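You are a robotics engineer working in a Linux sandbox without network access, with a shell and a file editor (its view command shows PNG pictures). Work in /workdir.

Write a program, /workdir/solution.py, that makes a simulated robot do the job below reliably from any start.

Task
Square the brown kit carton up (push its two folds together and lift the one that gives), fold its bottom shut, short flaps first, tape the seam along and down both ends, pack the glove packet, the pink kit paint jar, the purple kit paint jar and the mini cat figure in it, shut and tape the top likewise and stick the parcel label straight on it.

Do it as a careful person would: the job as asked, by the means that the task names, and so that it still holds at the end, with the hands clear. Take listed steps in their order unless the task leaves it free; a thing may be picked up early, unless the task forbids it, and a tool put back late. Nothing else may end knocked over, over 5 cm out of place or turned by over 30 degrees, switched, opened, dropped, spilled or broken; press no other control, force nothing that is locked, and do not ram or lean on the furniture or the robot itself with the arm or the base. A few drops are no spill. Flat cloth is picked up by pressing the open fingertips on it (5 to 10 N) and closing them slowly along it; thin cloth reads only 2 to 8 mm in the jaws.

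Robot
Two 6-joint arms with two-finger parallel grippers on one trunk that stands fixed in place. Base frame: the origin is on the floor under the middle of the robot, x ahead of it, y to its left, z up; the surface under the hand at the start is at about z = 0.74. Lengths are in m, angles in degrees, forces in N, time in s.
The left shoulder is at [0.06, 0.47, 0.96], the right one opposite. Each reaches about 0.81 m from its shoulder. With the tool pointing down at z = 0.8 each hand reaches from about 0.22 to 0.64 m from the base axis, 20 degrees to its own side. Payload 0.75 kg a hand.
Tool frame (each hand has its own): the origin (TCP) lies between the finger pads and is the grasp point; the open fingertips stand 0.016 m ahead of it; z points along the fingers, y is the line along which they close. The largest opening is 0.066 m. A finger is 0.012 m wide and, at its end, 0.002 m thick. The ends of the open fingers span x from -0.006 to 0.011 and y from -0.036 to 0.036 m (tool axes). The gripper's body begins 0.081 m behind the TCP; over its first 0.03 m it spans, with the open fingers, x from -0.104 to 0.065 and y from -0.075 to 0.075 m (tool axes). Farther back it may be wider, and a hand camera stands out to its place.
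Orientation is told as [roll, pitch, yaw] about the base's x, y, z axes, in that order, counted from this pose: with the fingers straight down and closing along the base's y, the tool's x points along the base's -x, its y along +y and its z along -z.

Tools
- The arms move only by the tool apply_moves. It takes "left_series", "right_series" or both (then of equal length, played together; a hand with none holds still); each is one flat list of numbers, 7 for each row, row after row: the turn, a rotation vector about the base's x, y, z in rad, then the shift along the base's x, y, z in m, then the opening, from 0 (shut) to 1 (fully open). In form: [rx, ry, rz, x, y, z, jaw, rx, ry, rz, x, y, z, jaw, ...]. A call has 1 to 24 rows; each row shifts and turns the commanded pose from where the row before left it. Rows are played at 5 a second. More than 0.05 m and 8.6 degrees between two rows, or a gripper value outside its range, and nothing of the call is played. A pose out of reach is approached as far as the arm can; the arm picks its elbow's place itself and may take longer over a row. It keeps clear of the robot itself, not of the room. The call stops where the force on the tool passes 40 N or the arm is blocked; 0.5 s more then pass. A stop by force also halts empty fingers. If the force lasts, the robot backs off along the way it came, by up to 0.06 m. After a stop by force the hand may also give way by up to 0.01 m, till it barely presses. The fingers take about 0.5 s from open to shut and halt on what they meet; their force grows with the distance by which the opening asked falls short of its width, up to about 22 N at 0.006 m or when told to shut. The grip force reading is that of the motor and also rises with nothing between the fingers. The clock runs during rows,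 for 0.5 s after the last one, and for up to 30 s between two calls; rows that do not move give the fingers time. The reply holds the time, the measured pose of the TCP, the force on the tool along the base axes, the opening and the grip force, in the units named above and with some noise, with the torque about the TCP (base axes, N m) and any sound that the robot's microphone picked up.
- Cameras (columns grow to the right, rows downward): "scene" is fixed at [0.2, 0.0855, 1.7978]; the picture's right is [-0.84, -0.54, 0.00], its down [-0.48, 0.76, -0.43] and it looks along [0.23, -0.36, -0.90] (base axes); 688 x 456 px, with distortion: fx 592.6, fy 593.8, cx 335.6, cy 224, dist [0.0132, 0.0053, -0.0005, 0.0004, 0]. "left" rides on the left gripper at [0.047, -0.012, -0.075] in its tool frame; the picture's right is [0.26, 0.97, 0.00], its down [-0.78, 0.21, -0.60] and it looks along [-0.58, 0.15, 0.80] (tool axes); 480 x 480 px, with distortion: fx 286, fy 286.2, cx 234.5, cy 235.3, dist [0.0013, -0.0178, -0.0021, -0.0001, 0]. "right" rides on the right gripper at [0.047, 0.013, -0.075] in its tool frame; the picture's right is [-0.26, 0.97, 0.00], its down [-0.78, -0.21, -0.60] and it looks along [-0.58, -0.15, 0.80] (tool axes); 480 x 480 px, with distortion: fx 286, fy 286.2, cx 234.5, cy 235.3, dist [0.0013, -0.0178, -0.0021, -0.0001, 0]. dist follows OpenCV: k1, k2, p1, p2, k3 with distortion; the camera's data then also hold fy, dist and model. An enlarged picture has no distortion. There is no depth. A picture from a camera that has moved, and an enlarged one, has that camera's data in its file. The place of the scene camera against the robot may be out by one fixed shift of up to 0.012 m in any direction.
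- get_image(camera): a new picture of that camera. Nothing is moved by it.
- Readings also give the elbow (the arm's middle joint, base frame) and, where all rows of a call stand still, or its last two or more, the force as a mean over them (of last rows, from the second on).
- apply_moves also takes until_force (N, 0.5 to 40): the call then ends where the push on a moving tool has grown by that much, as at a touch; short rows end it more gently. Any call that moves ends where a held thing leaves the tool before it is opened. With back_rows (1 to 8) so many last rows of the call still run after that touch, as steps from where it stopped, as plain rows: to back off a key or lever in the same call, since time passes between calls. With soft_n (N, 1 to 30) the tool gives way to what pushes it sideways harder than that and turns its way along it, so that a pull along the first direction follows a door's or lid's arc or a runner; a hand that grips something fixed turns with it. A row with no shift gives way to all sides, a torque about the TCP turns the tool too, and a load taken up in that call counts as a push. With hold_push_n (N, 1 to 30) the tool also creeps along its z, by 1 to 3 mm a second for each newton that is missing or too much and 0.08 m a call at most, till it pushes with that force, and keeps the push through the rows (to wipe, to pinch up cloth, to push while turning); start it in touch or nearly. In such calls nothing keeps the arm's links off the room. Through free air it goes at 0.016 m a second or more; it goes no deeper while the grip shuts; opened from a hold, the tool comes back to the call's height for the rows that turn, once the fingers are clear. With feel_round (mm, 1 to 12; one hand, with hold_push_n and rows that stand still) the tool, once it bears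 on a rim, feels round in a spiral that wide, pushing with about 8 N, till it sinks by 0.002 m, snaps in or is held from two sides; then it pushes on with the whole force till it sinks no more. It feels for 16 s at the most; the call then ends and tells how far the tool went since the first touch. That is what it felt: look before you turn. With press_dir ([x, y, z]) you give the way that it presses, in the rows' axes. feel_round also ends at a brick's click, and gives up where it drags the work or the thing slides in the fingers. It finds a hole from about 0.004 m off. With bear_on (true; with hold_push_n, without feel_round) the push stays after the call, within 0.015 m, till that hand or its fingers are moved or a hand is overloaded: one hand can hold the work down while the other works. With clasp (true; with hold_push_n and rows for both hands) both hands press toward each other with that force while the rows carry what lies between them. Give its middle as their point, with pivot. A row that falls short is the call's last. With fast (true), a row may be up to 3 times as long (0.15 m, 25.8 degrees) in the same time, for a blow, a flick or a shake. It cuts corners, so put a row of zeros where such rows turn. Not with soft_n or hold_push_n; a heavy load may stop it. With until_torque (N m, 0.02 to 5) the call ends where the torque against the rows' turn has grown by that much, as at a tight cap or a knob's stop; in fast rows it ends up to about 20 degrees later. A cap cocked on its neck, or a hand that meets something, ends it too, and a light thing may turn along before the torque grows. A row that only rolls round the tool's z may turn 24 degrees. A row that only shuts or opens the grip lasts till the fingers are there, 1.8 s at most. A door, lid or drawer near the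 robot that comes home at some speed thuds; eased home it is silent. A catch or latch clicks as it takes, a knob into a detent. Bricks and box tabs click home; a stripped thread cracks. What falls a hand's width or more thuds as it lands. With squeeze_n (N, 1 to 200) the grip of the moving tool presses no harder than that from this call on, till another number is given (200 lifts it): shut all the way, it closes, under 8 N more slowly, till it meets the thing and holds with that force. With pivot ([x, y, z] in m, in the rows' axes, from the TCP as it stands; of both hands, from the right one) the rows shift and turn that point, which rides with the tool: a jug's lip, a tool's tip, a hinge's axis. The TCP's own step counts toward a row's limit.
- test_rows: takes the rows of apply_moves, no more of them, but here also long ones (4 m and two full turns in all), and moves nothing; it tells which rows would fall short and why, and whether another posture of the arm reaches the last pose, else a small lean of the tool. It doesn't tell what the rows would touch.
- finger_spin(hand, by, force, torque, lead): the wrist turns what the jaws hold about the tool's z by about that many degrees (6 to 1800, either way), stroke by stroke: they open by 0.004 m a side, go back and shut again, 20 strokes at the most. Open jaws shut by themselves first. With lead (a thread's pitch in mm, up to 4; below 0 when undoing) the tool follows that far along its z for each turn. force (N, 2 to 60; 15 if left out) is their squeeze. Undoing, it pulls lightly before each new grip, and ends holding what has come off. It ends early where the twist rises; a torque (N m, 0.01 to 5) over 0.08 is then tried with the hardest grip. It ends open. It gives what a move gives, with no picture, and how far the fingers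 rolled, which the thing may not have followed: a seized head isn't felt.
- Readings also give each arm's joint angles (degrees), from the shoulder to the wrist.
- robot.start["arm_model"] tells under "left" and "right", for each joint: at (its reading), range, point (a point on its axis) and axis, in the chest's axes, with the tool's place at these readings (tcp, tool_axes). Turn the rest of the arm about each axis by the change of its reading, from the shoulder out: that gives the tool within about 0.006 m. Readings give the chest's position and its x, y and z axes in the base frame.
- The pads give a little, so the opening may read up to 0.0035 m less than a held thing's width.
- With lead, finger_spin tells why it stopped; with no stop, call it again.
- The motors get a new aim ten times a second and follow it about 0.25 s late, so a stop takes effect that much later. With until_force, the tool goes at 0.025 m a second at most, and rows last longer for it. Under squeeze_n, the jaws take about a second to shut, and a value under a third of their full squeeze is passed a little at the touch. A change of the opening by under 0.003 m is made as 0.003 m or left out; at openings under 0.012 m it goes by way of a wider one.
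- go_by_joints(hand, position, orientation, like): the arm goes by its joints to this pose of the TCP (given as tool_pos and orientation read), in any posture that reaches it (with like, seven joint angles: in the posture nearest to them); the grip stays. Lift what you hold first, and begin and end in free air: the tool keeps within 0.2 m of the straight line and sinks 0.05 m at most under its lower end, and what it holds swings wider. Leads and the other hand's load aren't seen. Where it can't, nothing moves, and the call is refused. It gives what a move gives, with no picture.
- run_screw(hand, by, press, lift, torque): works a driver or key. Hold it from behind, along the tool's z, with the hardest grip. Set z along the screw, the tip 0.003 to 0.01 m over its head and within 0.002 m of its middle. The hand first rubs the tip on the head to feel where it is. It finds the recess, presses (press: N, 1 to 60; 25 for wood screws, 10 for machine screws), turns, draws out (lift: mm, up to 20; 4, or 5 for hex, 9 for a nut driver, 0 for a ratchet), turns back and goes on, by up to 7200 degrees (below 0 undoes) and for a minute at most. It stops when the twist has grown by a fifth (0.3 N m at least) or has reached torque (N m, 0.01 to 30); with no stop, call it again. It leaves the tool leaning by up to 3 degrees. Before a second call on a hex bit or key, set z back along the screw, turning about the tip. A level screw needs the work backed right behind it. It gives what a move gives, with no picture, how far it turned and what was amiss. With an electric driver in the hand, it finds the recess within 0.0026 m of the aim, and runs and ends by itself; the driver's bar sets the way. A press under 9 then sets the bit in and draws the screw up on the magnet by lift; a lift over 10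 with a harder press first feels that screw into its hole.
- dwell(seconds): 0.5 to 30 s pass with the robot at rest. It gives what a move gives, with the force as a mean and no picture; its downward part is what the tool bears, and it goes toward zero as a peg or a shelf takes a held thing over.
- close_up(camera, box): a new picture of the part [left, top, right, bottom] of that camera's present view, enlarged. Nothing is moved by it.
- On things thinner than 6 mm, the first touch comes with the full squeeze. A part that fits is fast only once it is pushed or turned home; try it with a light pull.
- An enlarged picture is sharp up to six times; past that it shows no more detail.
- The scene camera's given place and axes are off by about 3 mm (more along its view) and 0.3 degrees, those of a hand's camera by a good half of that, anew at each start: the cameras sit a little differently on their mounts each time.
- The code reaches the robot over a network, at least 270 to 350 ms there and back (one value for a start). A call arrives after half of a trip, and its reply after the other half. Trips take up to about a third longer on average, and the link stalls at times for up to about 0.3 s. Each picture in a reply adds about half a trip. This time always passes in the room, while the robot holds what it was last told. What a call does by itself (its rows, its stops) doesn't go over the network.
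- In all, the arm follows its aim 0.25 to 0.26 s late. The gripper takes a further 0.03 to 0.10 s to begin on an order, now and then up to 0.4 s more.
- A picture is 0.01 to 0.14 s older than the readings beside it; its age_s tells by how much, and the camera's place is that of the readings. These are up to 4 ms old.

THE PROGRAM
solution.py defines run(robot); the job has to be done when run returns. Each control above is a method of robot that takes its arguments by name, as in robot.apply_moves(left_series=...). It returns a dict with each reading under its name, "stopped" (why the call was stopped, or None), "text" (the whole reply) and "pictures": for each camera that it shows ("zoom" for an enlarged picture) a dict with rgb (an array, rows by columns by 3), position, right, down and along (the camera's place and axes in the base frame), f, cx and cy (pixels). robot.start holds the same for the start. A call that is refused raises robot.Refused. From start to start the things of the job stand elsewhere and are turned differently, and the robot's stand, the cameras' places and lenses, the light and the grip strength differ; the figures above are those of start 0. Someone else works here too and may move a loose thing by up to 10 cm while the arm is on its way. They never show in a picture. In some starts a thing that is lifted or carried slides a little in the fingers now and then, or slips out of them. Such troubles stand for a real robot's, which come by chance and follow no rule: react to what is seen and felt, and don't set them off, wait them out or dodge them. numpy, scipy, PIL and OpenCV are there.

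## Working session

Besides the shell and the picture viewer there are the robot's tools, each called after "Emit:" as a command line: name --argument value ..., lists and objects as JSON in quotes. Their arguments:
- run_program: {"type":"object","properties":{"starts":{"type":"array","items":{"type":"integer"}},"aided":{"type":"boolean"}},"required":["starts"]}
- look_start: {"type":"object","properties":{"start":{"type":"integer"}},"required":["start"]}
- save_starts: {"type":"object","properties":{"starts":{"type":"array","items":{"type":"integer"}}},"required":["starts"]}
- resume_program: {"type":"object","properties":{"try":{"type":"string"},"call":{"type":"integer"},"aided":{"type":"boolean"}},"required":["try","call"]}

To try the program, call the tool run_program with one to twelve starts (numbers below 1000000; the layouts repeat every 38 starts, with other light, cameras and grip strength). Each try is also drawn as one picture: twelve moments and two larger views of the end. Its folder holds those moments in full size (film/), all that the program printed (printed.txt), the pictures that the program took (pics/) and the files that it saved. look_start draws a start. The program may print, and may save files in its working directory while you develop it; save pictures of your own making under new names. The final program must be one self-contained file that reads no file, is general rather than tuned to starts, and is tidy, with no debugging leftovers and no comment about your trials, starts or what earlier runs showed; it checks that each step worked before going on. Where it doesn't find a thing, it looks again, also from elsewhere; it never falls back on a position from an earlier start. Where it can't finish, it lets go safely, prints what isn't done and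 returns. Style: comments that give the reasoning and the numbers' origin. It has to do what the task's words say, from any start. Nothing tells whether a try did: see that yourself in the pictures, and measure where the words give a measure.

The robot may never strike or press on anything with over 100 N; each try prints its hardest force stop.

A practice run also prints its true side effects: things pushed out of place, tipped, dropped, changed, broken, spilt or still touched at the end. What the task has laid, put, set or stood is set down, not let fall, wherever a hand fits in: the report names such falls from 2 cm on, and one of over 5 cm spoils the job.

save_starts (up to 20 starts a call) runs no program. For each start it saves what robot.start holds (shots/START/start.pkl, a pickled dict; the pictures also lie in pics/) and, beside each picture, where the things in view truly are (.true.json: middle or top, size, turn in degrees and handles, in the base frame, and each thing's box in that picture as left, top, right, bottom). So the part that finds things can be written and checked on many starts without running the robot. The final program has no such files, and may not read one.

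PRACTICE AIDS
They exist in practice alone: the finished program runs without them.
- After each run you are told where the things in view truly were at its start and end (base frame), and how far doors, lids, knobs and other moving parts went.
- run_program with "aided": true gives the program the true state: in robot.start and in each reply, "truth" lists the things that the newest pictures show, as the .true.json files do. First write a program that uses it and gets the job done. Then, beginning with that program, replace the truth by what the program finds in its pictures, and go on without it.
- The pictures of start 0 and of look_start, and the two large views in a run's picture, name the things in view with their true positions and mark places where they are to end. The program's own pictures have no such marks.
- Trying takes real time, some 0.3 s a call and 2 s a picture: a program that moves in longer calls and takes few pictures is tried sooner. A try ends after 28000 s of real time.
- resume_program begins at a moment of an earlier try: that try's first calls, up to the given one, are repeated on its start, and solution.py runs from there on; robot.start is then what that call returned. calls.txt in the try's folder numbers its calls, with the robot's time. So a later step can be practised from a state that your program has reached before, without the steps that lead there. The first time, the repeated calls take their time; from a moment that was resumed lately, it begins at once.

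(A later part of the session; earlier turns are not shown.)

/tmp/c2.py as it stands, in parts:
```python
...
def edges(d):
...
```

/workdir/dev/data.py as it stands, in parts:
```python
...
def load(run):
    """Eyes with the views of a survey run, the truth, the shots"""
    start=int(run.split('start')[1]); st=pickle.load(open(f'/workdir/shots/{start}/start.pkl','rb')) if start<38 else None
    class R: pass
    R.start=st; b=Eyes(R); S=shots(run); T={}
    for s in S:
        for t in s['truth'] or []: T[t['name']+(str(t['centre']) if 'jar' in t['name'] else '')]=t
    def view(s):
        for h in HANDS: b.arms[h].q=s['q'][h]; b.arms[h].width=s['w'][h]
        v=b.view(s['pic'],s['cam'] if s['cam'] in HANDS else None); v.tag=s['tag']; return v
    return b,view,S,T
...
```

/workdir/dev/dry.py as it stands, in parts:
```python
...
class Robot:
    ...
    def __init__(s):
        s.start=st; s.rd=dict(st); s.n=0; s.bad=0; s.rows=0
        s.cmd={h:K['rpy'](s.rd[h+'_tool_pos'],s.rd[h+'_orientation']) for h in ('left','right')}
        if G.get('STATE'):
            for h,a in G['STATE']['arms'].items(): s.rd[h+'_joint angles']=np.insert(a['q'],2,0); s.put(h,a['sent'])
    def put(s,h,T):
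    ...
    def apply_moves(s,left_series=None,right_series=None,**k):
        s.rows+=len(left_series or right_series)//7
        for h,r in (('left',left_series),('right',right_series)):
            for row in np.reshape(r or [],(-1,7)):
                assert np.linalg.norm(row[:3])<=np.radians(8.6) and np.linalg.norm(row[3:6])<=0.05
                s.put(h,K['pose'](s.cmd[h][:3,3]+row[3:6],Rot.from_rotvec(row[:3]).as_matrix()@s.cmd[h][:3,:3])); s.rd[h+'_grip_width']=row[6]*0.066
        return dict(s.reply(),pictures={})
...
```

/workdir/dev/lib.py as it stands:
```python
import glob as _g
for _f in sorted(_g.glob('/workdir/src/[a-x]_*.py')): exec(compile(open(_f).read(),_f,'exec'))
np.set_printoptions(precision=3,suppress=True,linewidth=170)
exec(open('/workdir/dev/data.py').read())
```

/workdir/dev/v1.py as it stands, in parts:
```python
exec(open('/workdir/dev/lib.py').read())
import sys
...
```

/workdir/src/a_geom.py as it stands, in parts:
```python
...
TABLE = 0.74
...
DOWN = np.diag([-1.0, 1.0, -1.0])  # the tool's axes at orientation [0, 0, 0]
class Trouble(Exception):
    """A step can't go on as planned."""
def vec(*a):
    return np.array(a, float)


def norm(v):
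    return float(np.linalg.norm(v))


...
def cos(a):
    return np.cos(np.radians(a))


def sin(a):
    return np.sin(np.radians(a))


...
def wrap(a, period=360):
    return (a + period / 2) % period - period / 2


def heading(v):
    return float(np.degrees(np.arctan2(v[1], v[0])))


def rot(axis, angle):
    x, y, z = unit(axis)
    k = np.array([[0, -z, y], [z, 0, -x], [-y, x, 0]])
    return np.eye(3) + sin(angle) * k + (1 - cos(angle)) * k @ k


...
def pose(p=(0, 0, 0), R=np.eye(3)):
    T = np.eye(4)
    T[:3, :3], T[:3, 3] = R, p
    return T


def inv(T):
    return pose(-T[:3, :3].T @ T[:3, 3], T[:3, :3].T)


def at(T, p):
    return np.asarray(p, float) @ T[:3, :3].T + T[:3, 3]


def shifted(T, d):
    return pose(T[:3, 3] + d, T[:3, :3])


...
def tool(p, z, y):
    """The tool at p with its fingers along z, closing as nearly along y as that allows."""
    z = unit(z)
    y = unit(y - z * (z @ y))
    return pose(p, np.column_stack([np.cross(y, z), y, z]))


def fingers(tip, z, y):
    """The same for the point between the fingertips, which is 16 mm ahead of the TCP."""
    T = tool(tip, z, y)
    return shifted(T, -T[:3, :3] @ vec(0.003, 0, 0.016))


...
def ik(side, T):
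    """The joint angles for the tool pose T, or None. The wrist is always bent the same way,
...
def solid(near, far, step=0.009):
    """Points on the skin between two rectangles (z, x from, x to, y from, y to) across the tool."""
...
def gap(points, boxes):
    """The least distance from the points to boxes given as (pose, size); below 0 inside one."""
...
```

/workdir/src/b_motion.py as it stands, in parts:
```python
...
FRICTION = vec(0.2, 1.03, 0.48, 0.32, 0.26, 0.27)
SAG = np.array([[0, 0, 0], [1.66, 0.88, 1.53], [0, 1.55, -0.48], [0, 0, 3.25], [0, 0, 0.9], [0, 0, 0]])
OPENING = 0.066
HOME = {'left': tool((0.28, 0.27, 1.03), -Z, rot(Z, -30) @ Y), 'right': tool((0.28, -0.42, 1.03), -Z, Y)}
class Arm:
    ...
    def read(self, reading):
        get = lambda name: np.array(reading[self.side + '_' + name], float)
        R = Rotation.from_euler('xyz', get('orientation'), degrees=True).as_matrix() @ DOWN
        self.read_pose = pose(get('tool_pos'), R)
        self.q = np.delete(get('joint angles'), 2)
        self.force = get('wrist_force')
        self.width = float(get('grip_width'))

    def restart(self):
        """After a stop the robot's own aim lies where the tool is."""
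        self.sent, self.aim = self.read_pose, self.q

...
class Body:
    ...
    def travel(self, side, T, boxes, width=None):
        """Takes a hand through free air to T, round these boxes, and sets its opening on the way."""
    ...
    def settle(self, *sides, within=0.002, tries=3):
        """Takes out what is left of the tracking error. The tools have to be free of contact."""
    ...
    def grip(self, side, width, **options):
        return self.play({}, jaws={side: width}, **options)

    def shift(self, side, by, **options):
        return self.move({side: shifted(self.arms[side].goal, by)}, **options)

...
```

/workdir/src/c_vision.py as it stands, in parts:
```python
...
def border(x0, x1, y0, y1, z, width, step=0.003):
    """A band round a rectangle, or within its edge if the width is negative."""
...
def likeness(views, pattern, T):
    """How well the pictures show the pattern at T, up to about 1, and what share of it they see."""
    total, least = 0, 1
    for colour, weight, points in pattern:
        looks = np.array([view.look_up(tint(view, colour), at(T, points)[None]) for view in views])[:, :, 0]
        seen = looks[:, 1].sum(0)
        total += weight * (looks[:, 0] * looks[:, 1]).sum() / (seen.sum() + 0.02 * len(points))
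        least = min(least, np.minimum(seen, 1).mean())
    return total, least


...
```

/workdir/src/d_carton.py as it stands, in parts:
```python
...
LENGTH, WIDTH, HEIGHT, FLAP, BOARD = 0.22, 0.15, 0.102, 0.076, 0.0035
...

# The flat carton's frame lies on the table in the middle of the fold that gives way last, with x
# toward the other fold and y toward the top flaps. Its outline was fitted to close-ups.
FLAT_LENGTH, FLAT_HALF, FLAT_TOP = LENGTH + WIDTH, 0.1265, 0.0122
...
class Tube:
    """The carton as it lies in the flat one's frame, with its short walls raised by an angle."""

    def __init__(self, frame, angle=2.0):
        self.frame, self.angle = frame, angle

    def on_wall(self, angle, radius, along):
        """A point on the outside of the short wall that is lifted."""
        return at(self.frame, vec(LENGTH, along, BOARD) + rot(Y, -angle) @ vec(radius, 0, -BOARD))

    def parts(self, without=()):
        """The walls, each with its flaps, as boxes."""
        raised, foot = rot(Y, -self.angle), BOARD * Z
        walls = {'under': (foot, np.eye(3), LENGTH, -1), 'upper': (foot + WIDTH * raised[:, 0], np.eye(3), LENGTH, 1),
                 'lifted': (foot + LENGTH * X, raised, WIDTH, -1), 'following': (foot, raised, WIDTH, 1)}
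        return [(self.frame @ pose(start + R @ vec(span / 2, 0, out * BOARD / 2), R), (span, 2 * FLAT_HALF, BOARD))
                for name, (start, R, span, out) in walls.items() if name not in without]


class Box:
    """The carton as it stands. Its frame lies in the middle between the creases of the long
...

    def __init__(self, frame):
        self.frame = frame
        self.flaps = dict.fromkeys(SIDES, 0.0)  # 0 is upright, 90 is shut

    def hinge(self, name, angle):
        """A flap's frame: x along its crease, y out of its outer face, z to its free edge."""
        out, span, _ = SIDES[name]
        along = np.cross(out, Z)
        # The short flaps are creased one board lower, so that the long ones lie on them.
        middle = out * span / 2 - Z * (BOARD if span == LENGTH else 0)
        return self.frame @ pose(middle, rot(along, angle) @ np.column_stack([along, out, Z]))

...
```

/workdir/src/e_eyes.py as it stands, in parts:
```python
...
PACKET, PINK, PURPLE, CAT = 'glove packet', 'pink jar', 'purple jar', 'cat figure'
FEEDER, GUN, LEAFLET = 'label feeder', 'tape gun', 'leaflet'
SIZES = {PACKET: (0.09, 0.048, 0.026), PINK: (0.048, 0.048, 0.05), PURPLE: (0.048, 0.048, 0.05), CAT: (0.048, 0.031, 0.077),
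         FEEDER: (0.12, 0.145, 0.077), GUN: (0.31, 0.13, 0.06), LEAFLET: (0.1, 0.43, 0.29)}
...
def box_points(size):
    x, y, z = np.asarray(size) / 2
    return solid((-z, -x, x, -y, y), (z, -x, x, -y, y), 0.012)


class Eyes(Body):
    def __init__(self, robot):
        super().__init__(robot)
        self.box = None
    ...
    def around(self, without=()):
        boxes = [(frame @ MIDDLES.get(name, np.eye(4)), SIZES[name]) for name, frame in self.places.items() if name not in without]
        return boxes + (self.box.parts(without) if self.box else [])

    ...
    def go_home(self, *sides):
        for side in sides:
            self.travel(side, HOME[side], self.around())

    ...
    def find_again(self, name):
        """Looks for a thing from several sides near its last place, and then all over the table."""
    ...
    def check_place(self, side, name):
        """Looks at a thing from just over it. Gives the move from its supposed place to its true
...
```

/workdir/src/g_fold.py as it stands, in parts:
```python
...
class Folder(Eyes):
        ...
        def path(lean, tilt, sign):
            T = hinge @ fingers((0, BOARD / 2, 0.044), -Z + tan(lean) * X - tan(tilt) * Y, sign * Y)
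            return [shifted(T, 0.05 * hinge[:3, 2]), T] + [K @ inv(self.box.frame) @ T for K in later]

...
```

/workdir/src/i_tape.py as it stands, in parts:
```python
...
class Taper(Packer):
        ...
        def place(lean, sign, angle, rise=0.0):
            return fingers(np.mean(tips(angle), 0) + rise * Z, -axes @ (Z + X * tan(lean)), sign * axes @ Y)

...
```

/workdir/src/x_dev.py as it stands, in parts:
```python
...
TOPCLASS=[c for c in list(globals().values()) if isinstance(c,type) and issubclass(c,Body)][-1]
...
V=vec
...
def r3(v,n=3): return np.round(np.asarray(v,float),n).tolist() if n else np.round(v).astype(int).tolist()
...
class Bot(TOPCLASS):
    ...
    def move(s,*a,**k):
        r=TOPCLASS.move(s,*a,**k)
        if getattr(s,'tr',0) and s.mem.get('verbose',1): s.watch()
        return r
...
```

```bash
cd /workdir; python3 - <<'EOF'
s=open('src/d_carton.py').read()
s=s.replace('''    def __init__(self, frame):
        self.frame = frame
        self.flaps''','''    def __init__(self, frame, skew=0.0):
        self.frame, self.skew = frame, skew  # skew: by how much the short walls are turned off square
        self.flaps''')
s=s.replace('''        along = np.cross(out, Z)
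        # The short flaps are creased one board lower, so that the long ones lie on them.
        middle = out * span / 2 - Z * (BOARD if span == LENGTH else 0)
''','''        slanted = rot(Z, -self.skew) @ out
        # The short flaps are creased one board lower, so that the long ones lie on them.
        middle, out = (out * span / 2 - Z * BOARD, slanted) if span == LENGTH else (slanted * span / 2, out)
        along = np.cross(out, Z)
''')
s=s.replace('''    def parts(self, without=()):
        """The walls, each''','''    def as_box(self):
        """The same carton with its bottom flaps, which point toward -y, taken as the upper ones."""
        middle = vec(LENGTH / 2, FLAP - FLAT_HALF, BOARD) + rot(Y, -self.angle)[:, 0] * WIDTH / 2
        return Box(self.frame @ pose(middle, np.column_stack([-X, -Z, -Y])), 90 - self.angle)

    def parts(self, without=()):
        """The walls, each''')
s=s.replace('''# The flat carton's frame lies''','''# The rim's height when the carton stands on its unfolded top flaps, and on its shut bottom.
UPSIDE_DOWN, UPRIGHT = TABLE + 0.177, TABLE + HEIGHT + BOARD

# The flat carton's frame lies''')
open('src/d_carton.py','w').write(s)

s=open('src/e_eyes.py').read()
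s=s.replace('''    return solid((-z, -x, x, -y, y), (z, -x, x, -y, y), 0.012)
''','''    return solid((-z, -x, x, -y, y), (z, -x, x, -y, y), 0.012)


def standing(x, y, z, yaw):
    return pose((x, y, z), rot(Z, yaw))
''')
open('src/e_eyes.py','w').write(s)
EOF
cat > src/h_pack.py <<'EOF'
# ---------------------------------------------------------------- packing
# The short flaps sweep through both ends of the carton when they are pressed in. Only the flat
# packet may lie there; the jars and the cat stand in a row across the middle. The packet goes
# in tilted by 15 degrees, which keeps the hand's rail off the short flap above it.

FLOOR = -HEIGHT - 0.0005  # in the middle; the short flaps raise it by a board at the ends
PLACES = {
    PACKET: [pose((0.046 * end, y, FLOOR + BOARD + 0.0195), rot(Y, -15 * end) @ rot(Z, 90))
             for end in (-1, 1) for y in (0.012, -0.012)],
    PINK: [pose((0, 0.047, FLOOR + 0.025), rot(Z, yaw)) for yaw in (90, 70, 110)],
    PURPLE: [pose((0, -0.047, FLOOR + 0.025), rot(Z, yaw)) for yaw in (90, 70, 110)],
    CAT: [pose((0, 0, FLOOR + 0.0385))]}
# How far over its middle each is held, and the squeeze in N; the packet is of thin card.
HOLDS = {PACKET: (0.013, 7), PINK: (0.019, 14), PURPLE: (0.019, 14), CAT: (0.0275, 10)}
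PARKED = 0.19  # the work on the carton stays to the right of this y


class Packer(Folder):
    def plan_carry(self, side, name, goals, exact):
        """The tool's poses at both ends and the goal, for the best way to bring a thing to one of
        these goals; None if there is none. Only the packet has to be gripped in one direction."""
        frame, size, boxes = self.places[name], SIZES[name], self.around([name])
        yaws = (0, 180) if name == PACKET or name == CAT and exact else range(0, 360, 20)
        picks = [frame @ pose(R=rot(Z, yaw)) for yaw in yaws]
        puts = [goal @ pose(R=rot(Z, yaw)) for goal in goals for yaw in ((0, 180) if exact else range(0, 360, 30))]
        plans = []
        for lean in (0, 8, -8, 16, -16, 24, -24) + (34, -34, 44, -44) * (not exact):
            hold = tool((HOLDS[name][0] + 1e-4 * abs(lean)) * Z, rot(Y, lean) @ -Z, Y)
            rate = lambda frames, rise, width: self.rate(side, [[shifted(K @ hold, rise * Z), K @ hold] for K in frames], boxes, width)
            room, pick = rate(picks, 0.07, OPENING if len(yaws) > 2 else min(size[1] + 0.018, OPENING))
            if room > 0.003:
                room_there, put = rate(puts, 0.1, size[1] + 0.008)
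                if room_there > 0.003:
                    goal = puts[put] @ inv(picks[pick]) @ frame
                    plans.append((min(room, room_there, 0.012) - 1e-4 * abs(lean), picks[pick] @ hold, puts[put] @ hold, goal))
                    if min(room, room_there) >= 0.012:
                        break
        return max(plans, key=lambda plan: plan[0])[1:] if plans else None

    def descend(self, side, T, speed=0.08):
        """Goes straight to T from a settled pose, and tells whether nothing was in the way."""
        free = self.move({side: T}, speed=speed) and norm(self.arms[side].lag) < 0.009
        if free:
            self.settle(side, tries=2)
        return free

    def pick(self, side, name, T):
        """Takes a thing with the tool at T, as corrected by a last look, and tells whether it has it."""
        arm, size = self.arms[side], SIZES[name]
        self.travel(side, shifted(T, 0.07 * Z), self.around(), OPENING if size[1] > 0.04 else 0.056)
        self.settle(side)
        correction = self.check_place(side, name)
        if correction is None:
            return False
        T = correction @ T
        self.move({side: shifted(T, 0.045 * Z)})
        self.settle(side)
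        if self.descend(side, T):
            self.grip(side, 0, rest=3, squeeze_n=HOLDS[name][1])
            if abs(arm.width - size[1]) < 0.011 and self.shift(side, 0.07 * Z) and arm.width > 0.02:
                arm.load = at(inv(T) @ self.places.pop(name), box_points(size))
                return True
        self.release(side, OPENING)
        return False

    def release(self, side, width):
        """The fingers open wide only when they are over the neighbours, before the hand goes up."""
        arm = self.arms[side]
        arm.load = np.zeros((0, 3))
        self.grip(side, min(arm.width + 0.011, width), rest=2)
        self.shift(side, 0.007 * Z)
        self.grip(side, width)
        self.shift(side, 0.11 * Z if arm.goal[2, 3] < 0.83 else 0.03 * Z)

    def carry(self, side, name, plan):
        """Tries to bring a thing to its goal, and tells whether it was set down there."""
        arm, (pick, put, goal) = self.arms[side], plan
        if not self.pick(side, name, pick):
            return False
        held = self.travel(side, shifted(put, (0.115 if self.boxed(goal) else 0.06) * Z), self.around())
        if held:
            self.settle(side)
            held = self.descend(side, shifted(put, 0.01 * Z))
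            held = held and self.move({side: shifted(put, -0.001 * Z)}, speed=0.03)
        held = held and arm.width > 0.02
        self.places[name] = standing(*(goal if held else arm.tcp)[:2, 3], TABLE + SIZES[name][2] / 2,
                                     heading(goal[:3, 0]) * (name in (PACKET, CAT)))
        self.release(side, min(max(arm.width, 0.03) + 0.02, OPENING))
        if not held:
            self.find_again(name)
        return held

    def boxed(self, frame):
        return isinstance(self.box, Box) and (np.abs(at(inv(self.box.frame), frame[:3, 3]))[:2] < (LENGTH / 2, WIDTH / 2)).all()

    def free_spots(self, name, xs, ys):
        """The first few of these spots that leave a finger's room all round the thing."""
        others, reach = self.around([name]), norm(SIZES[name][:2]) / 2
        spots = [vec(x, y, TABLE + SIZES[name][2] / 2) for y in ys for x in xs]
        return [pose(spot) for spot in spots if gap(spot[None] * vec(1, 1, 0) + 0.745 * Z, others) > reach + 0.03][:4]

    def clear_table(self):
        """Parks the things to pack on the left. What only the right hand reaches goes by way of the middle."""
        xs = np.arange(max(self.front + 0.05, 0.29), 0.56, 0.025)
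        areas = {'left': (xs, np.arange(min(self.left_edge - 0.055, 0.4), PARKED + 0.005, -0.025)),
                 'right': (xs[:4], np.arange(0.04, -0.09, -0.02))}
        for _ in range(16):
            names = sorted((name for name in HOLDS if self.places[name][1, 3] < PARKED), key=lambda name: -self.places[name][1, 3])
            plans = ((side, name, self.plan_carry(side, name, self.free_spots(name, *areas[side]), False))
                     for side in HANDS for name in (names if side == 'left' else names[::-1]))
            side, name, plan = next((choice for choice in plans if choice[2]), (None,) * 3)
            if not names:
                return
            if plan is None:
                break
            self.carry(side, name, plan)
            if side == 'right' or self.places[name][1, 3] < PARKED:
                self.go_home(side)
        raise Trouble('the table cannot be cleared for the carton')

    def pack(self):
        for name, places in PLACES.items():
            for _ in range(5):
                plan = self.plan_carry('left', name, [self.box.frame @ place for place in places], True)
                if plan is None:
                    raise Trouble(f'the {name} cannot be put in')
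                self.carry('left', name, plan)
                if self.boxed(self.places[name]):
                    break
            else:
                raise Trouble(f'the {name} does not stay in the fingers')
            del self.places[name]


EOF
cat > src/j_open.py <<'EOF'
# ---------------------------------------------------------------- squaring the carton up
# Pushed from both folds the flat carton only tilts, so its lower layer is held down. The long flap
# below juts out 3.5 mm beyond the short one above, and the left fingertip presses on that ledge.
# The right hand pushes the other fold toward the first and lifts it. The creases spring back by
# over 50 degrees, so it goes on to where they end, at 135 degrees.

LEDGE = vec(0.12, -FLAT_HALF + 0.0015, BOARD)
SWING = (2, 8, 15, 24, 34, 45, 58, 72, 86, 100, 112, 122, 130, 138)
FLAT_POINTS = border(0, FLAT_LENGTH, -FLAT_HALF, FLAT_HALF, 0.01, -0.001, 0.012)


class Opener(Packer):
    def on_ledge(self, frame, lean, aside, sign, out=0.0, rise=0.0):
        """The left tool, leaning away from the upper layer, with its leading corner on the ledge."""
        way = rot(Z, -aside)
        corner = LEDGE + vec(0, -out, rise) + way @ vec(0.005 * np.sign(aside), 0.002 * cos(lean), 0.002 * sin(lean))
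        return frame @ fingers(corner, way @ Y * sin(lean) - Z * cos(lean), sign * Z)

    def under_wall(self, tube, lean, aside, sign, angle, radius=0.133, rise=0.0):
        """The open right tool with its lower fingertip under the flap at the fold that gives. It is
        in line with the ledge, so that its push doesn't turn the carton."""
        z = tube.frame[:3, :3] @ rot(Z, aside) @ (-X * sin(lean) - Z * cos(lean))
        T = fingers(tube.on_wall(angle, radius, -0.1) + rise * Z, z, sign * Z)
        return shifted(T, sign * T[:3, 1] * (OPENING / 2 + 0.002))

    def plan_opening(self, tube):
        """The room left by the best way for both hands, and the ways."""
        boxes = self.around(tube.names)
        pins = list(product((44, 38), (20, 0, 30, 40), (1, -1)))
        room, pin = self.rate('left', [[self.on_ledge(tube.frame, *way, 0.015, 0.04), self.on_ledge(tube.frame, *way, 0, 0.012)]
                                       for way in pins], boxes, enough=0.012)
        lifts = list(product((52, 44, 36), (0, 15, -15), (1, -1)))
        paths = [[self.under_wall(tube, *way, 0, 0.17, 0.014)] + [self.under_wall(tube, *way, angle) for angle in (45, 90, 138)]
                 for way in lifts]
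        more, lift = self.rate('right', paths, boxes, OPENING, enough=0.012) if room > 0 else (-1, None)
        return (min(room, more), pins[pin], lifts[lift]) if more > 0 else (-1, None, None)

    def opening_place(self):
        """Where both hands can work and the carton can swing over without touching anything."""
        things, places = self.around(Tube.names), []
        for x, y, yaw in product(np.arange(0.32, 0.39, 0.012), np.arange(-0.19, -0.07, 0.015), range(-115, -69, 7)):
            frame = standing(x, y, TABLE, yaw) @ pose(-LEDGE * vec(1, 1, 0))
            swept = np.vstack([FLAT_POINTS] + [np.linspace((-k, -FLAT_HALF, k), (-k, FLAT_HALF, k), 14) for k in (0.04, 0.075, 0.11)])
            room = min(gap(at(frame, swept), things) - 0.01, at(frame, (FLAT_LENGTH, -0.1, 0))[0] - self.front - 0.005, 0.02)
            turn = abs(wrap(yaw - heading(self.box.frame[:3, 0])))
            places.append((room - 1e-4 * turn - 0.01 * abs(y + 0.13), frame))
        best = (-1, None)
        for score, frame in sorted(places, key=lambda place: -place[0]):
            if score > best[0]:
                best = max(best, (score + 2 * (min(self.plan_opening(Tube(frame))[0], 0.011) - 0.011), frame), key=lambda place: place[0])
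        return best[1]
EOF
python3 - <<'EOF'
s=open('/workdir/src/d_carton.py').read()
s=s.replace('''raised by an angle."""

''','''raised by an angle."""

    names = 'under', 'upper', 'lifted', 'following'

''')
s=s.replace('''        walls = {'under': (foot, np.eye(3), LENGTH, -1), 'upper': (foot + WIDTH * raised[:, 0], np.eye(3), LENGTH, 1),
                 'lifted': (foot + LENGTH * X, raised, WIDTH, -1), 'following': (foot, raised, WIDTH, 1)}''','''        walls = ((foot, np.eye(3), LENGTH, -1), (foot + WIDTH * raised[:, 0], np.eye(3), LENGTH, 1),
                 (foot + LENGTH * X, raised, WIDTH, -1), (foot, raised, WIDTH, 1))''')
s=s.replace("in walls.items() if name","in zip(self.names, walls) if name")
open('/workdir/src/d_carton.py','w').write(s)
EOF
cat > dev/db.py <<'EOF'
"""db.py: true layouts of all starts seen so far -> dev/db.pkl"""
__name__='x'; exec(open('/workdir/dev/layouts.py').read())
EDGES=pickle.load(open('/workdir/dev/edges.pkl','rb')) if os.path.exists('/workdir/dev/edges.pkl') else {}
EDGES.update({1:(.272,.42),4:(.224,.464),8:(.276,.364),12:(.268,.416),15:(.272,.416),16:(.18,.516),21:(.224,.464),24:(.272,.364),29:(.224,.464),30:(.228,.368),32:(.224,.368),35:(.272,.524)})
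LEAF={1:(.732,-.183,-8),12:(.709,-.249,-1),16:(.659,-.1,-7),21:(.718,-.248,3),35:(.717,-.172,0)}
DB={}
for s in range(38):
    L=things(s); extra={}
    for d in sorted(glob.glob('/workdir/runs/*_start*')):
        if int(d.split('start')[1])%38==s and int(os.path.basename(d)[:3])>=79:
            for f in sorted(glob.glob(d+'/shot_*.pkl'))[:15]:
                L+=pickle.load(open(f,'rb'))['truth'] or []
            for f in glob.glob(d+'/ck_survey.pkl'):
                o=pickle.load(open(f,'rb'))['own']
                if 'front' in o: EDGES[s]=o['front'],o['left_edge']; extra=o['places']
    T={}; jars={}
    for t in L:
        if 'jar' in t['name']: jars.setdefault(tuple(np.round(t['centre'],2)),t)
        else: T.setdefault(t['name'],t)
    F=lambda t,z=None:pose(t['centre'] if z is None else (*t['centre'][:2],z),rot(Z,t['yaw']))
    P_={PACKET:F(T['glove packet']),CAT:F(T['mini cat figure']),FEEDER:F(T['parcel label'])}
    for n,t in zip((PINK,PURPLE),jars.values()): P_[n]=pose(t['centre'])
    if 'red tape gun' in T: P_[GUN]=F(T['red tape gun'])@pose((0.0365,0.009,0))
    if 'leaflet' in T: P_[LEAFLET]=F(T['leaflet'],TABLE)@pose(R=rot(Z,90))@pose((-0.0965,0,0))
    elif s in LEAF: P_[LEAFLET]=standing(*LEAF[s][:2],TABLE,LEAF[s][2])
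    elif LEAFLET in extra: P_[LEAFLET]=extra[LEAFLET]
    k=[n for n in ('brown kit carton','brown kit carton inside') if n in T]; e=rot(Z,T[k[0]]['yaw'])@X
    c=V(*T['brown kit carton']['centre']) if 'brown kit carton' in T else V(*T['brown kit carton left wall']['centre'])+0.035*e
    DB[s]=dict(places=P_,flat=pose(V(c[0],c[1],TABLE)-0.11*e,rot(Z,heading(e))),edges=EDGES.get(s))
    print(s,EDGES.get(s),'feeder',r3(P_[FEEDER][:2,3],2),'flat',r3(DB[s]['flat'][:2,3],2),round(heading(e)),*[(n[:4],r3(P_[n][:2,3],2),round(heading(P_[n][:3,0]))) for n in (GUN,LEAFLET) if n in P_],len(jars))
pickle.dump(DB,open('/workdir/dev/db.pkl','wb'))
EOF
python3 dev/db.py
```

```text
0 None feeder [0.6, 0.05] flat [0.4, -0.12] -93 2
1 (0.272, 0.42) feeder [0.48, 0.2] flat [0.53, -0.14] -112 ('tape', [0.58, -0.6], 3) ('leaf', [0.73, -0.18], -8) 2
2 None feeder [0.65, 0.19] flat [0.4, -0.04] -67 2
3 None feeder [0.52, -0.01] flat [0.43, -0.14] -85 2
4 (0.224, 0.464) feeder [0.48, 0.24] flat [0.52, -0.08] -118 ('tape', [0.51, -0.62], -11) 2
5 None feeder [0.6, 0.13] flat [0.42, -0.05] -90 2
6 None feeder [0.6, 0.17] flat [0.43, 0.09] -108 2
7 None feeder [0.62, 0.07] flat [0.39, -0.14] -78 ('tape', [0.52, -0.63], -10) 2
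8 (0.276, 0.364) feeder [0.58, 0.08] flat [0.41, -0.15] -78 ('tape', [0.5, -0.63], 7) ('leaf', [0.68, -0.35], 3) 2
9 None feeder [0.56, 0.13] flat [0.47, -0.06] -105 2
10 None feeder [0.58, 0.15] flat [0.49, -0.05] -110 ('leaf', [0.69, -0.15], -2) 2
11 None feeder [0.57, 0.13] flat [0.37, -0.08] -88 2
12 (0.268, 0.416) feeder [0.61, 0.11] flat [0.47, -0.05] -103 ('tape', [0.6, -0.59], 9) ('leaf', [0.71, -0.25], -1) 2
13 None feeder [0.56, 0.2] flat [0.49, -0.05] -112 2
14 None feeder [0.59, 0.1] flat [0.47, -0.09] -90 2
15 (0.272, 0.416) feeder [0.6, 0.08] flat [0.46, -0.17] -100 ('tape', [0.54, -0.6], 18) 2
16 (0.18, 0.516) feeder [0.41, 0.19] flat [0.44, -0.03] -118 ('tape', [0.45, -0.49], 27) ('leaf', [0.66, -0.1], -7) 2
17 None feeder [0.53, 0.05] flat [0.38, -0.09] -78 2
18 None feeder [0.57, 0.14] flat [0.45, -0.1] -78 2
19 None feeder [0.59, 0.1] flat [0.47, -0.09] -90 2
20 None feeder [0.63, 0.15] flat [0.49, -0.04] -104 2
21 (0.224, 0.464) feeder [0.59, 0.1] flat [0.42, -0.09] -61 ('tape', [0.49, -0.55], 20) ('leaf', [0.72, -0.25], 3) 2
22 None feeder [0.61, 0.17] flat [0.38, -0.03] -65 2
23 None feeder [0.6, 0.06] flat [0.41, -0.09] -91 2
24 (0.272, 0.364) feeder [0.58, 0.07] flat [0.5, -0.17] -112 ('tape', [0.58, -0.7], 17) ('leaf', [0.69, -0.21], -2) 2
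25 None feeder [0.55, 0.25] flat [0.39, 0.04] -89 2
26 None feeder [0.54, 0.14] flat [0.45, -0.09] -93 2
27 None feeder [0.54, 0.04] flat [0.42, -0.15] -90 2
28 None feeder [0.51, 0.19] flat [0.32, -0.01] -55 2
29 (0.224, 0.464) feeder [0.43, 0.12] flat [0.36, -0.14] -58 ('tape', [0.47, -0.57], -9) ('leaf', [0.65, -0.35], 13) 2
30 (0.228, 0.368) feeder [0.47, 0.01] flat [0.47, -0.19] -104 ('tape', [0.5, -0.69], 33) ('leaf', [0.62, -0.35], -1) 2
31 None feeder [0.43, 0.13] flat [0.33, -0.18] -61 2
32 (0.224, 0.368) feeder [0.55, 0.1] flat [0.5, -0.19] -72 ('tape', [0.48, -0.68], -13) ('leaf', [0.69, -0.32], 12) 2
33 None feeder [0.54, 0.04] flat [0.37, -0.12] -91 2
34 None feeder [0.58, 0.22] flat [0.33, -0.02] -85 2
35 (0.272, 0.524) feeder [0.59, 0.2] flat [0.47, 0.01] -90 ('tape', [0.52, -0.51], 10) ('leaf', [0.72, -0.17], 0) 2
36 None feeder [0.65, 0.14] flat [0.43, -0.01] -95 2
37 None feeder [0.59, 0.12] flat [0.34, -0.17] -56 2
```

```bash
cd /workdir; cat > dev/plan.py <<'EOF'
"""kinematic stand-in: Dry(start) has the true layout and perfect arms"""
exec(open('/workdir/dev/lib.py').read())
import sys,traceback,copy
DB=pickle.load(open('/workdir/dev/db.pkl','rb')); FRICTION[:]=0; SAG[:]=0
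class Fake:
    class Refused(Exception): pass
    def __init__(s,start):
        s.start=pickle.load(open(f'/workdir/shots/{start}/start.pkl','rb')); s.rd=dict(s.start); s.n=s.rows=0; s.cmd={}; s.hold=0.002
        for h in HANDS: s.put(h,HOME[h]); s.start.update({k:v for k,v in s.rd.items() if k!='pictures'})
    def put(s,h,T):
        q=ik(h,T); s.cmd[h]=T
        if q is not None: s.rd[h+'_joint angles']=list(np.insert(q,2,0))
        s.rd[h+'_tool_pos']=list(T[:3,3]); s.rd[h+'_orientation']=Rotation.from_matrix(T[:3,:3]@DOWN.T).as_euler('xyz',degrees=True)
    def reply(s): s.n+=1; return dict(s.rd,text='',stopped=None,pictures={})
    def apply_moves(s,left_series=None,right_series=None,**k):
        s.rows+=len(left_series or right_series)//7
        for h,r in (('left',left_series),('right',right_series)):
            if r:
                T=s.cmd[h]
                for row in np.reshape(r,(-1,7)): T=pose(T[:3,3]+row[3:6],Rotation.from_rotvec(row[:3]).as_matrix()@T[:3,:3])
                s.put(h,T); s.rd[h+'_grip_width']=max(row[6]*0.066,s.hold if 'squeeze_n' in k or s.rd[h+'_grip_width']==s.hold else 0)
        return s.reply()
    def __getattr__(s,n): return lambda **k:s.reply()
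class Dry(TOPCLASS):
    def __init__(s,start):
        F=Fake(start); st=pickle.load(open(f'/workdir/shots/{start}/start.pkl','rb')); R=copy.copy(F.start)
        s.mk=None; F.start=st; TOPCLASS.__init__(s,F)
        for h in HANDS: s.arms[h].read(F.rd); s.arms[h].restart()
        d=DB[start]; s.places=dict(d['places']); s.box=Tube(d['flat']); s.front,s.left_edge=d['edges'] or (0.25,0.42)
        s.places.setdefault(LEAFLET,standing(0.68,-0.25,TABLE,0)); s.places.setdefault(GUN,standing(0.52,-0.64,0.769,5)); s.notes=[]; s.start=start
    def check_place(s,side,name): return np.eye(4)
    def find_box(s,*a,**k): return True
    def find_again(s,name): raise Trouble('find again '+name)
    def rate(s,*a,**k): s.found=TOPCLASS.rate(s,*a,**k); return s.found
    def best(s,side,make,*a,**k):
        o=TOPCLASS.best(s,side,make,*a,**k); s.notes.append(f"{sys._getframe(1).f_code.co_name[:6]}.{side[0]}{s.found[0]*1e3:.0f}"); s.way=o; return o
    def pick(s,side,name,T):
        s.robot.hold=SIZES[name][1]; s.notes.append(f"{side[0]}:{name[:3]}{np.degrees(np.arccos(min(1,-T[2,2]))):.0f}"); return TOPCLASS.pick(s,side,name,T)
    def release(s,*a): s.robot.hold=0.002; return TOPCLASS.release(s,*a)
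def each(f,starts=None):
    from multiprocessing import Pool
    global _f; _f=f
    with Pool(2) as p:
        for line in p.imap(_one,starts or [int(a) for a in sys.argv[1:]] or range(38)): print(line,flush=True)
def _one(start):
    b=Dry(start); t0=time.time()
    try: r=_f(b) or ''
    except Trouble as e: r=f'TROUBLE {e} in '+'>'.join(f.name for f in traceback.extract_tb(e.__traceback__)[2:])
    return f"{start} {' '.join(b.notes)} {r} [{b.robot.n} calls {b.robot.rows} rows {time.time()-t0:.0f}s]"
EOF
cat > /tmp/p1.py <<'EOF'
exec(open('/workdir/dev/plan.py').read())
def f(b):
    b.clear_table(); return [r3(b.places[n][:2,3],2) for n in HOLDS]
each(f)
EOF
OMP_NUM_THREADS=1 python3 /tmp/p1.py
```

```text
0 l:glo16 l:pur8 l:cat0 r:pin24 l:pin0 [[0.38, 0.36], [0.45, 0.24], [0.5, 0.34], [0.35, 0.26]] [63 calls 284 rows 1s]
1 l:glo16 l:cat8 r:pin8 r:pin8 r:pin8 r:pin8 r:pin8 r:pin8 r:pin8 r:pin8 r:pin8 r:pin8 r:pin8 r:pin8 r:pin8 r:pin8 TROUBLE the table cannot be cleared for the carton in clear_table [206 calls 953 rows 5s]
2 l:pur0 l:cat16 l:glo16 [[0.38, 0.24], [0.45, 0.36], [0.35, 0.36], [0.53, 0.29]] [36 calls 143 rows 1s]
3 l:pur0 l:cat0 l:pin16 l:glo16 [[0.5, 0.26], [0.3, 0.29], [0.38, 0.36], [0.48, 0.36]] [50 calls 219 rows 1s]
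4 l:pur0 l:glo16 l:pin16 l:cat0 [[0.29, 0.3], [0.47, 0.4], [0.37, 0.4], [0.34, 0.2]] [50 calls 226 rows 1s]
5 l:pin0 l:glo16 l:pur44 [[0.3, 0.26], [0.38, 0.36], [0.5, 0.37], [0.49, 0.28]] [36 calls 145 rows 1s]
6 l:cat0 [[0.35, 0.35], [0.34, 0.23], [0.47, 0.25], [0.45, 0.36]] [12 calls 46 rows 0s]
7 l:pin0 l:cat0 l:glo34 r:pur34 l:pur0 [[0.53, 0.26], [0.38, 0.36], [0.35, 0.26], [0.48, 0.36]] [63 calls 298 rows 1s]
8 l:pur0 l:pin0 l:glo24 l:cat44 [[0.33, 0.21], [0.5, 0.31], [0.4, 0.31], [0.48, 0.21]] [49 calls 217 rows 1s]
9 l:pur0 l:pin0 l:glo16 l:cat0 [[0.35, 0.24], [0.48, 0.36], [0.38, 0.36], [0.48, 0.26]] [48 calls 169 rows 1s]
10 l:glo16 l:cat0 l:pur0 r:pin44 l:pin0 [[0.38, 0.36], [0.48, 0.26], [0.38, 0.26], [0.5, 0.36]] [61 calls 248 rows 1s]
11 l:glo0 l:cat0 l:pin8 [[0.38, 0.36], [0.38, 0.26], [0.46, 0.19], [0.5, 0.34]] [38 calls 176 rows 1s]
12 l:pin0 l:glo16 l:cat34 [[0.52, 0.36], [0.39, 0.36], [0.4, 0.25], [0.52, 0.24]] [36 calls 140 rows 1s]
13 l:pur0 l:glo0 l:pin44 l:cat0 [[0.5, 0.34], [0.3, 0.26], [0.38, 0.36], [0.43, 0.26]] [50 calls 243 rows 1s]
14 l:pur0 l:cat0 l:pin44 l:glo16 [[0.35, 0.24], [0.53, 0.29], [0.38, 0.36], [0.48, 0.36]] [50 calls 228 rows 1s]
15 l:pur16 l:pin44 r:cat34 l:cat0 [[0.52, 0.24], [0.47, 0.36], [0.37, 0.36], [0.4, 0.26]] [55 calls 330 rows 1s]
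16 l:pin0 l:glo8 TROUBLE the table cannot be cleared for the carton in clear_table [25 calls 122 rows 1s]
17 l:pur0 l:glo16 [[0.5, 0.37], [0.35, 0.23], [0.38, 0.36], [0.48, 0.25]] [25 calls 125 rows 1s]
18 l:cat16 l:pur0 [[0.35, 0.32], [0.34, 0.2], [0.55, 0.36], [0.45, 0.36]] [25 calls 133 rows 0s]
19 l:pur0 l:glo16 r:pin34 l:pin0 [[0.5, 0.36], [0.35, 0.26], [0.38, 0.36], [0.55, 0.2]] [49 calls 201 rows 1s]
20 l:glo16 l:pin0 l:cat16 [[0.38, 0.36], [0.5, 0.36], [0.56, 0.29], [0.35, 0.26]] [37 calls 159 rows 1s]
21 l:pin0 [[0.36, 0.21], [0.49, 0.4], [0.52, 0.22], [0.41, 0.35]] [12 calls 47 rows 0s]
22 l:pur0 [[0.33, 0.19], [0.49, 0.2], [0.45, 0.36], [0.35, 0.37]] [12 calls 45 rows 0s]
23 l:cat0 l:pur0 l:glo16 [[0.32, 0.26], [0.44, 0.27], [0.48, 0.36], [0.38, 0.36]] [36 calls 142 rows 1s]
24 l:glo16 l:cat16 r:pin34 l:pin0 r:pur16 l:pur0 [[0.35, 0.31], [0.42, 0.21], [0.32, 0.21], [0.47, 0.31]] [78 calls 419 rows 1s]
25 l:glo16 l:pin34 [[0.3, 0.26], [0.48, 0.37], [0.38, 0.4], [0.43, 0.25]] [24 calls 128 rows 1s]
26 l:pur24 l:cat24 [[0.39, 0.28], [0.29, 0.21], [0.3, 0.36], [0.4, 0.36]] [24 calls 132 rows 1s]
27 l:pin0 l:glo16 l:pur0 [[0.5, 0.36], [0.38, 0.36], [0.55, 0.26], [0.4, 0.2]] [37 calls 173 rows 1s]
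28 l:pin24 [[0.41, 0.2], [0.3, 0.34], [0.43, 0.34], [0.5, 0.35]] [12 calls 68 rows 0s]
29 l:glo16 l:cat8 l:pin34 [[0.29, 0.4], [0.54, 0.37], [0.38, 0.32], [0.42, 0.4]] [40 calls 217 rows 1s]
30 l:pur0 l:glo16 l:pin24 r:cat0 l:cat0 [[0.49, 0.31], [0.32, 0.21], [0.37, 0.31], [0.42, 0.21]] [61 calls 242 rows 1s]
31 l:pin16 l:cat34 r:glo16 r:glo16 r:glo16 r:glo16 r:glo16 r:glo16 r:glo16 r:glo16 r:glo16 r:glo16 r:glo16 r:glo16 r:glo16 r:glo16 TROUBLE the table cannot be cleared for the carton in clear_table [206 calls 897 rows 5s]
32 l:pur0 l:pin44 r:cat8 l:cat0 r:glo16 r:glo16 r:glo16 r:glo16 r:glo16 r:glo16 r:glo16 r:glo16 r:glo16 r:glo16 r:glo16 r:glo16 TROUBLE the table cannot be cleared for the carton in clear_table [207 calls 941 rows 4s]
33 l:cat0 l:pur0 r:pin24 l:pin0 r:glo44 l:glo16 [[0.32, 0.26], [0.55, 0.29], [0.48, 0.36], [0.38, 0.36]] [76 calls 336 rows 1s]
34 l:glo16 l:pur0 [[0.3, 0.36], [0.39, 0.28], [0.45, 0.36], [0.29, 0.23]] [24 calls 89 rows 0s]
35 l:pin34 [[0.44, 0.35], [0.35, 0.4], [0.5, 0.24], [0.35, 0.3]] [13 calls 82 rows 0s]
36 l:cat0 l:pur8 [[0.37, 0.21], [0.46, 0.39], [0.3, 0.31], [0.38, 0.36]] [26 calls 124 rows 0s]
37 l:glo16 l:pur16 r:pin24 l:pin0 [[0.43, 0.36], [0.43, 0.26], [0.53, 0.29], [0.32, 0.33]] [54 calls 321 rows 1s]
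```

```bash
cd /workdir; python3 - <<'EOF'
s=open('src/h_pack.py').read()
s=s.replace("min(room, room_there, 0.012)","min(room, room_there, 0.0095)").replace("min(room, room_there) >= 0.012","min(room, room_there) >= 0.0095")
s=s.replace('''        """The first few of these spots that leave a finger's room all round the thing."""
        others, reach = self.around([name]), norm(SIZES[name][:2]) / 2
        spots = [vec(x, y, TABLE + SIZES[name][2] / 2) for y in ys for x in xs]
        return [pose(spot) for spot in spots if gap(spot[None] * vec(1, 1, 0) + 0.745 * Z, others) > reach + 0.03][:4]
''','''        """The first few of these spots that lie on the table and leave a finger's room round the thing."""
        others, reach = self.around([name]), max(SIZES[name][:2]) / 2
        return [pose((x, y, TABLE + SIZES[name][2] / 2)) for y in ys for x in xs
                if min(x - self.front, self.left_edge - y) > reach + 0.014
                and gap(vec(x, y, TABLE + 0.005)[None], others) > reach + 0.028][:5]
''')
s=s.replace('''        xs = np.arange(max(self.front + 0.05, 0.29), 0.56, 0.025)
        areas = {'left': (xs, np.arange(min(self.left_edge - 0.055, 0.4), PARKED + 0.005, -0.025)),
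                 'right': (xs[:4], np.arange(0.04, -0.09, -0.02))}
''','''        xs = np.arange(0.28, 0.61, 0.012)
        areas = {'left': (xs, np.arange(0.45, PARKED + 0.005, -0.012)), 'right': (xs[:9:2], np.arange(0.04, -0.09, -0.02))}
''')
s=s.replace("PARKED = 0.19","PARKED = 0.17")
open('src/h_pack.py','w').write(s)
EOF
cat > /tmp/p1.py <<'EOF'
exec(open('/workdir/dev/plan.py').read())
def f(b):
    b.clear_table(); pl=[r3(b.places[n][:2,3],2) for n in HOLDS]; b.go_home(*HANDS); b.notes.append('|')
    b.box=Box(standing(max(0.315,b.front+0.055),-0.035,UPRIGHT,90)); b.box.flaps.update(left=-59,right=-59)
    b.pack()
each(f)
EOF
OMP_NUM_THREADS=1 python3 /tmp/p1.py | cut -c1-170
```

```text
0 l:glo0 l:pur8 l:cat0 r:pin24 l:pin0 | l:glo8 l:pin8 l:pur16 l:cat8  [115 calls 570 rows 3s]
1 l:glo0 l:cat8 l:pin16 | l:glo8 l:pin8 l:pur16 l:cat8  [89 calls 477 rows 3s]
2 l:pur0 l:cat16 l:glo0 | l:glo8 l:pin8 l:pur16 l:cat8  [88 calls 438 rows 2s]
3 l:cat0 l:pin16 l:glo8 | l:glo8 l:pin8 l:pur16 l:cat8  [89 calls 444 rows 2s]
4 l:glo0 l:pin16 l:cat0 | l:glo8 l:pin8 l:pur16 l:cat8  [88 calls 452 rows 3s]
5 l:pin0 l:glo0 l:pur44 | l:glo8 l:pin8 l:pur16 l:cat8  [87 calls 445 rows 2s]
6 | l:glo8 l:pin8 l:pur16 l:cat8  [52 calls 279 rows 2s]
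7 l:pin0 l:cat0 l:glo34 r:pur34 l:pur0 | l:glo8 l:pin8 l:pur16 l:cat8  [115 calls 590 rows 2s]
8 l:pur0 l:pin0 l:glo24 l:cat44 | l:glo8 l:pin8 l:pur16 l:cat8  [99 calls 444 rows 2s]
9 l:pur0 l:pin0 l:glo0 l:cat0 | l:glo8 l:pin8 l:pur16 l:cat8  [100 calls 451 rows 2s]
10 l:glo0 l:cat0 l:pur0 r:pin44 l:pin0 | l:glo8 l:pin8 l:pur16 l:cat8  [112 calls 536 rows 2s]
11 l:glo0 l:cat0 l:pin8 | l:glo8 l:pin8 l:pur16 l:cat8  [90 calls 459 rows 2s]
12 l:pin0 l:glo0 l:cat34 | l:glo8 l:pin8 l:pur16 l:cat8  [87 calls 414 rows 2s]
13 l:glo0 l:pin44 l:cat0 | l:glo8 l:pin8 l:pur16 l:cat8  [90 calls 480 rows 2s]
14 l:pur0 l:cat0 l:pin44 l:glo0 | l:glo8 l:pin8 l:pur16 l:cat8  [101 calls 503 rows 2s]
15 l:pur16 l:pin44 r:cat34 l:cat0 | l:glo8 l:pin8 l:pur16 l:cat8  [106 calls 616 rows 2s]
16 l:pin0 l:glo8 l:pur44 | l:glo8 l:pin8 l:pur16 l:cat8  [91 calls 529 rows 3s]
17 l:pur0 l:glo0 | l:glo8 l:pin8 l:pur16 l:cat8  [76 calls 378 rows 2s]
18 l:cat16 l:pur0 | l:glo8 l:pin8 l:pur16 l:cat8  [76 calls 397 rows 2s]
19 l:pur0 l:glo0 r:pin24 l:pin0 | l:glo8 l:pin8 l:pur16 l:cat0  [100 calls 466 rows 2s]
20 l:pin0 l:cat16 | l:glo8 l:pin8 l:pur16 l:cat8  [79 calls 423 rows 2s]
21 l:pin0 | l:glo8 l:pin8 l:pur16 l:cat8  [65 calls 347 rows 2s]
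22 l:pur0 | l:glo8 l:pin8 l:pur16 l:cat8  [62 calls 300 rows 2s]
23 l:cat0 l:pur0 l:glo0 | l:glo8 l:pin8 l:pur16 l:cat8  [88 calls 419 rows 2s]
24 l:glo0 l:cat16 r:pin34 l:pin0 r:pur16 l:pur0 | l:glo8 l:pin8 l:pur16 l:cat8  [130 calls 665 rows 3s]
25 l:glo0 l:pin34 | l:glo8 l:pin8 l:pur16 l:cat8  [75 calls 394 rows 2s]
26 l:pur24 l:cat24 | l:glo8 l:pin8 l:pur16 l:cat8  [78 calls 418 rows 2s]
27 l:glo0 l:pur0 | l:glo8 l:pin8 l:pur16 l:cat8  [74 calls 341 rows 2s]
28 l:pin24 | TROUBLE the glove packet cannot be put in in pack [15 calls 81 rows 0s]
29 l:glo0 l:cat8 l:pin34 | l:glo8 l:pin8 l:pur16 l:cat8  [91 calls 505 rows 2s]
30 l:glo0 l:pin24 r:cat0 l:cat0 | l:glo8 l:pin8 l:pur16 l:cat8  [101 calls 497 rows 2s]
31 l:pin16 l:cat34 r:glo0 l:glo0 | l:glo8 l:pin8 l:pur16 l:cat8  [102 calls 568 rows 3s]
32 l:pin44 r:cat8 l:cat0 r:glo0 l:glo0 | l:glo8 l:pin8 l:pur16 l:cat8  [116 calls 596 rows 3s]
33 l:pur0 r:pin24 l:pin0 r:glo34 l:glo0 | l:glo8 l:pin8 l:pur16 l:cat8  [116 calls 597 rows 3s]
34 l:glo0 l:pur0 | l:glo8 l:pin8 l:pur16 l:cat8  [75 calls 351 rows 2s]
35 l:pin34 | l:glo8 l:pin8 l:pur16 l:cat8  [66 calls 380 rows 2s]
36 l:cat0 l:pur8 | l:glo8 l:pin8 l:pur16 l:cat8  [77 calls 385 rows 2s]
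37 l:glo0 l:pur16 r:pin24 l:pin0 | l:glo8 l:pin8 l:pur16 l:cat8  [104 calls 566 rows 2s]
```

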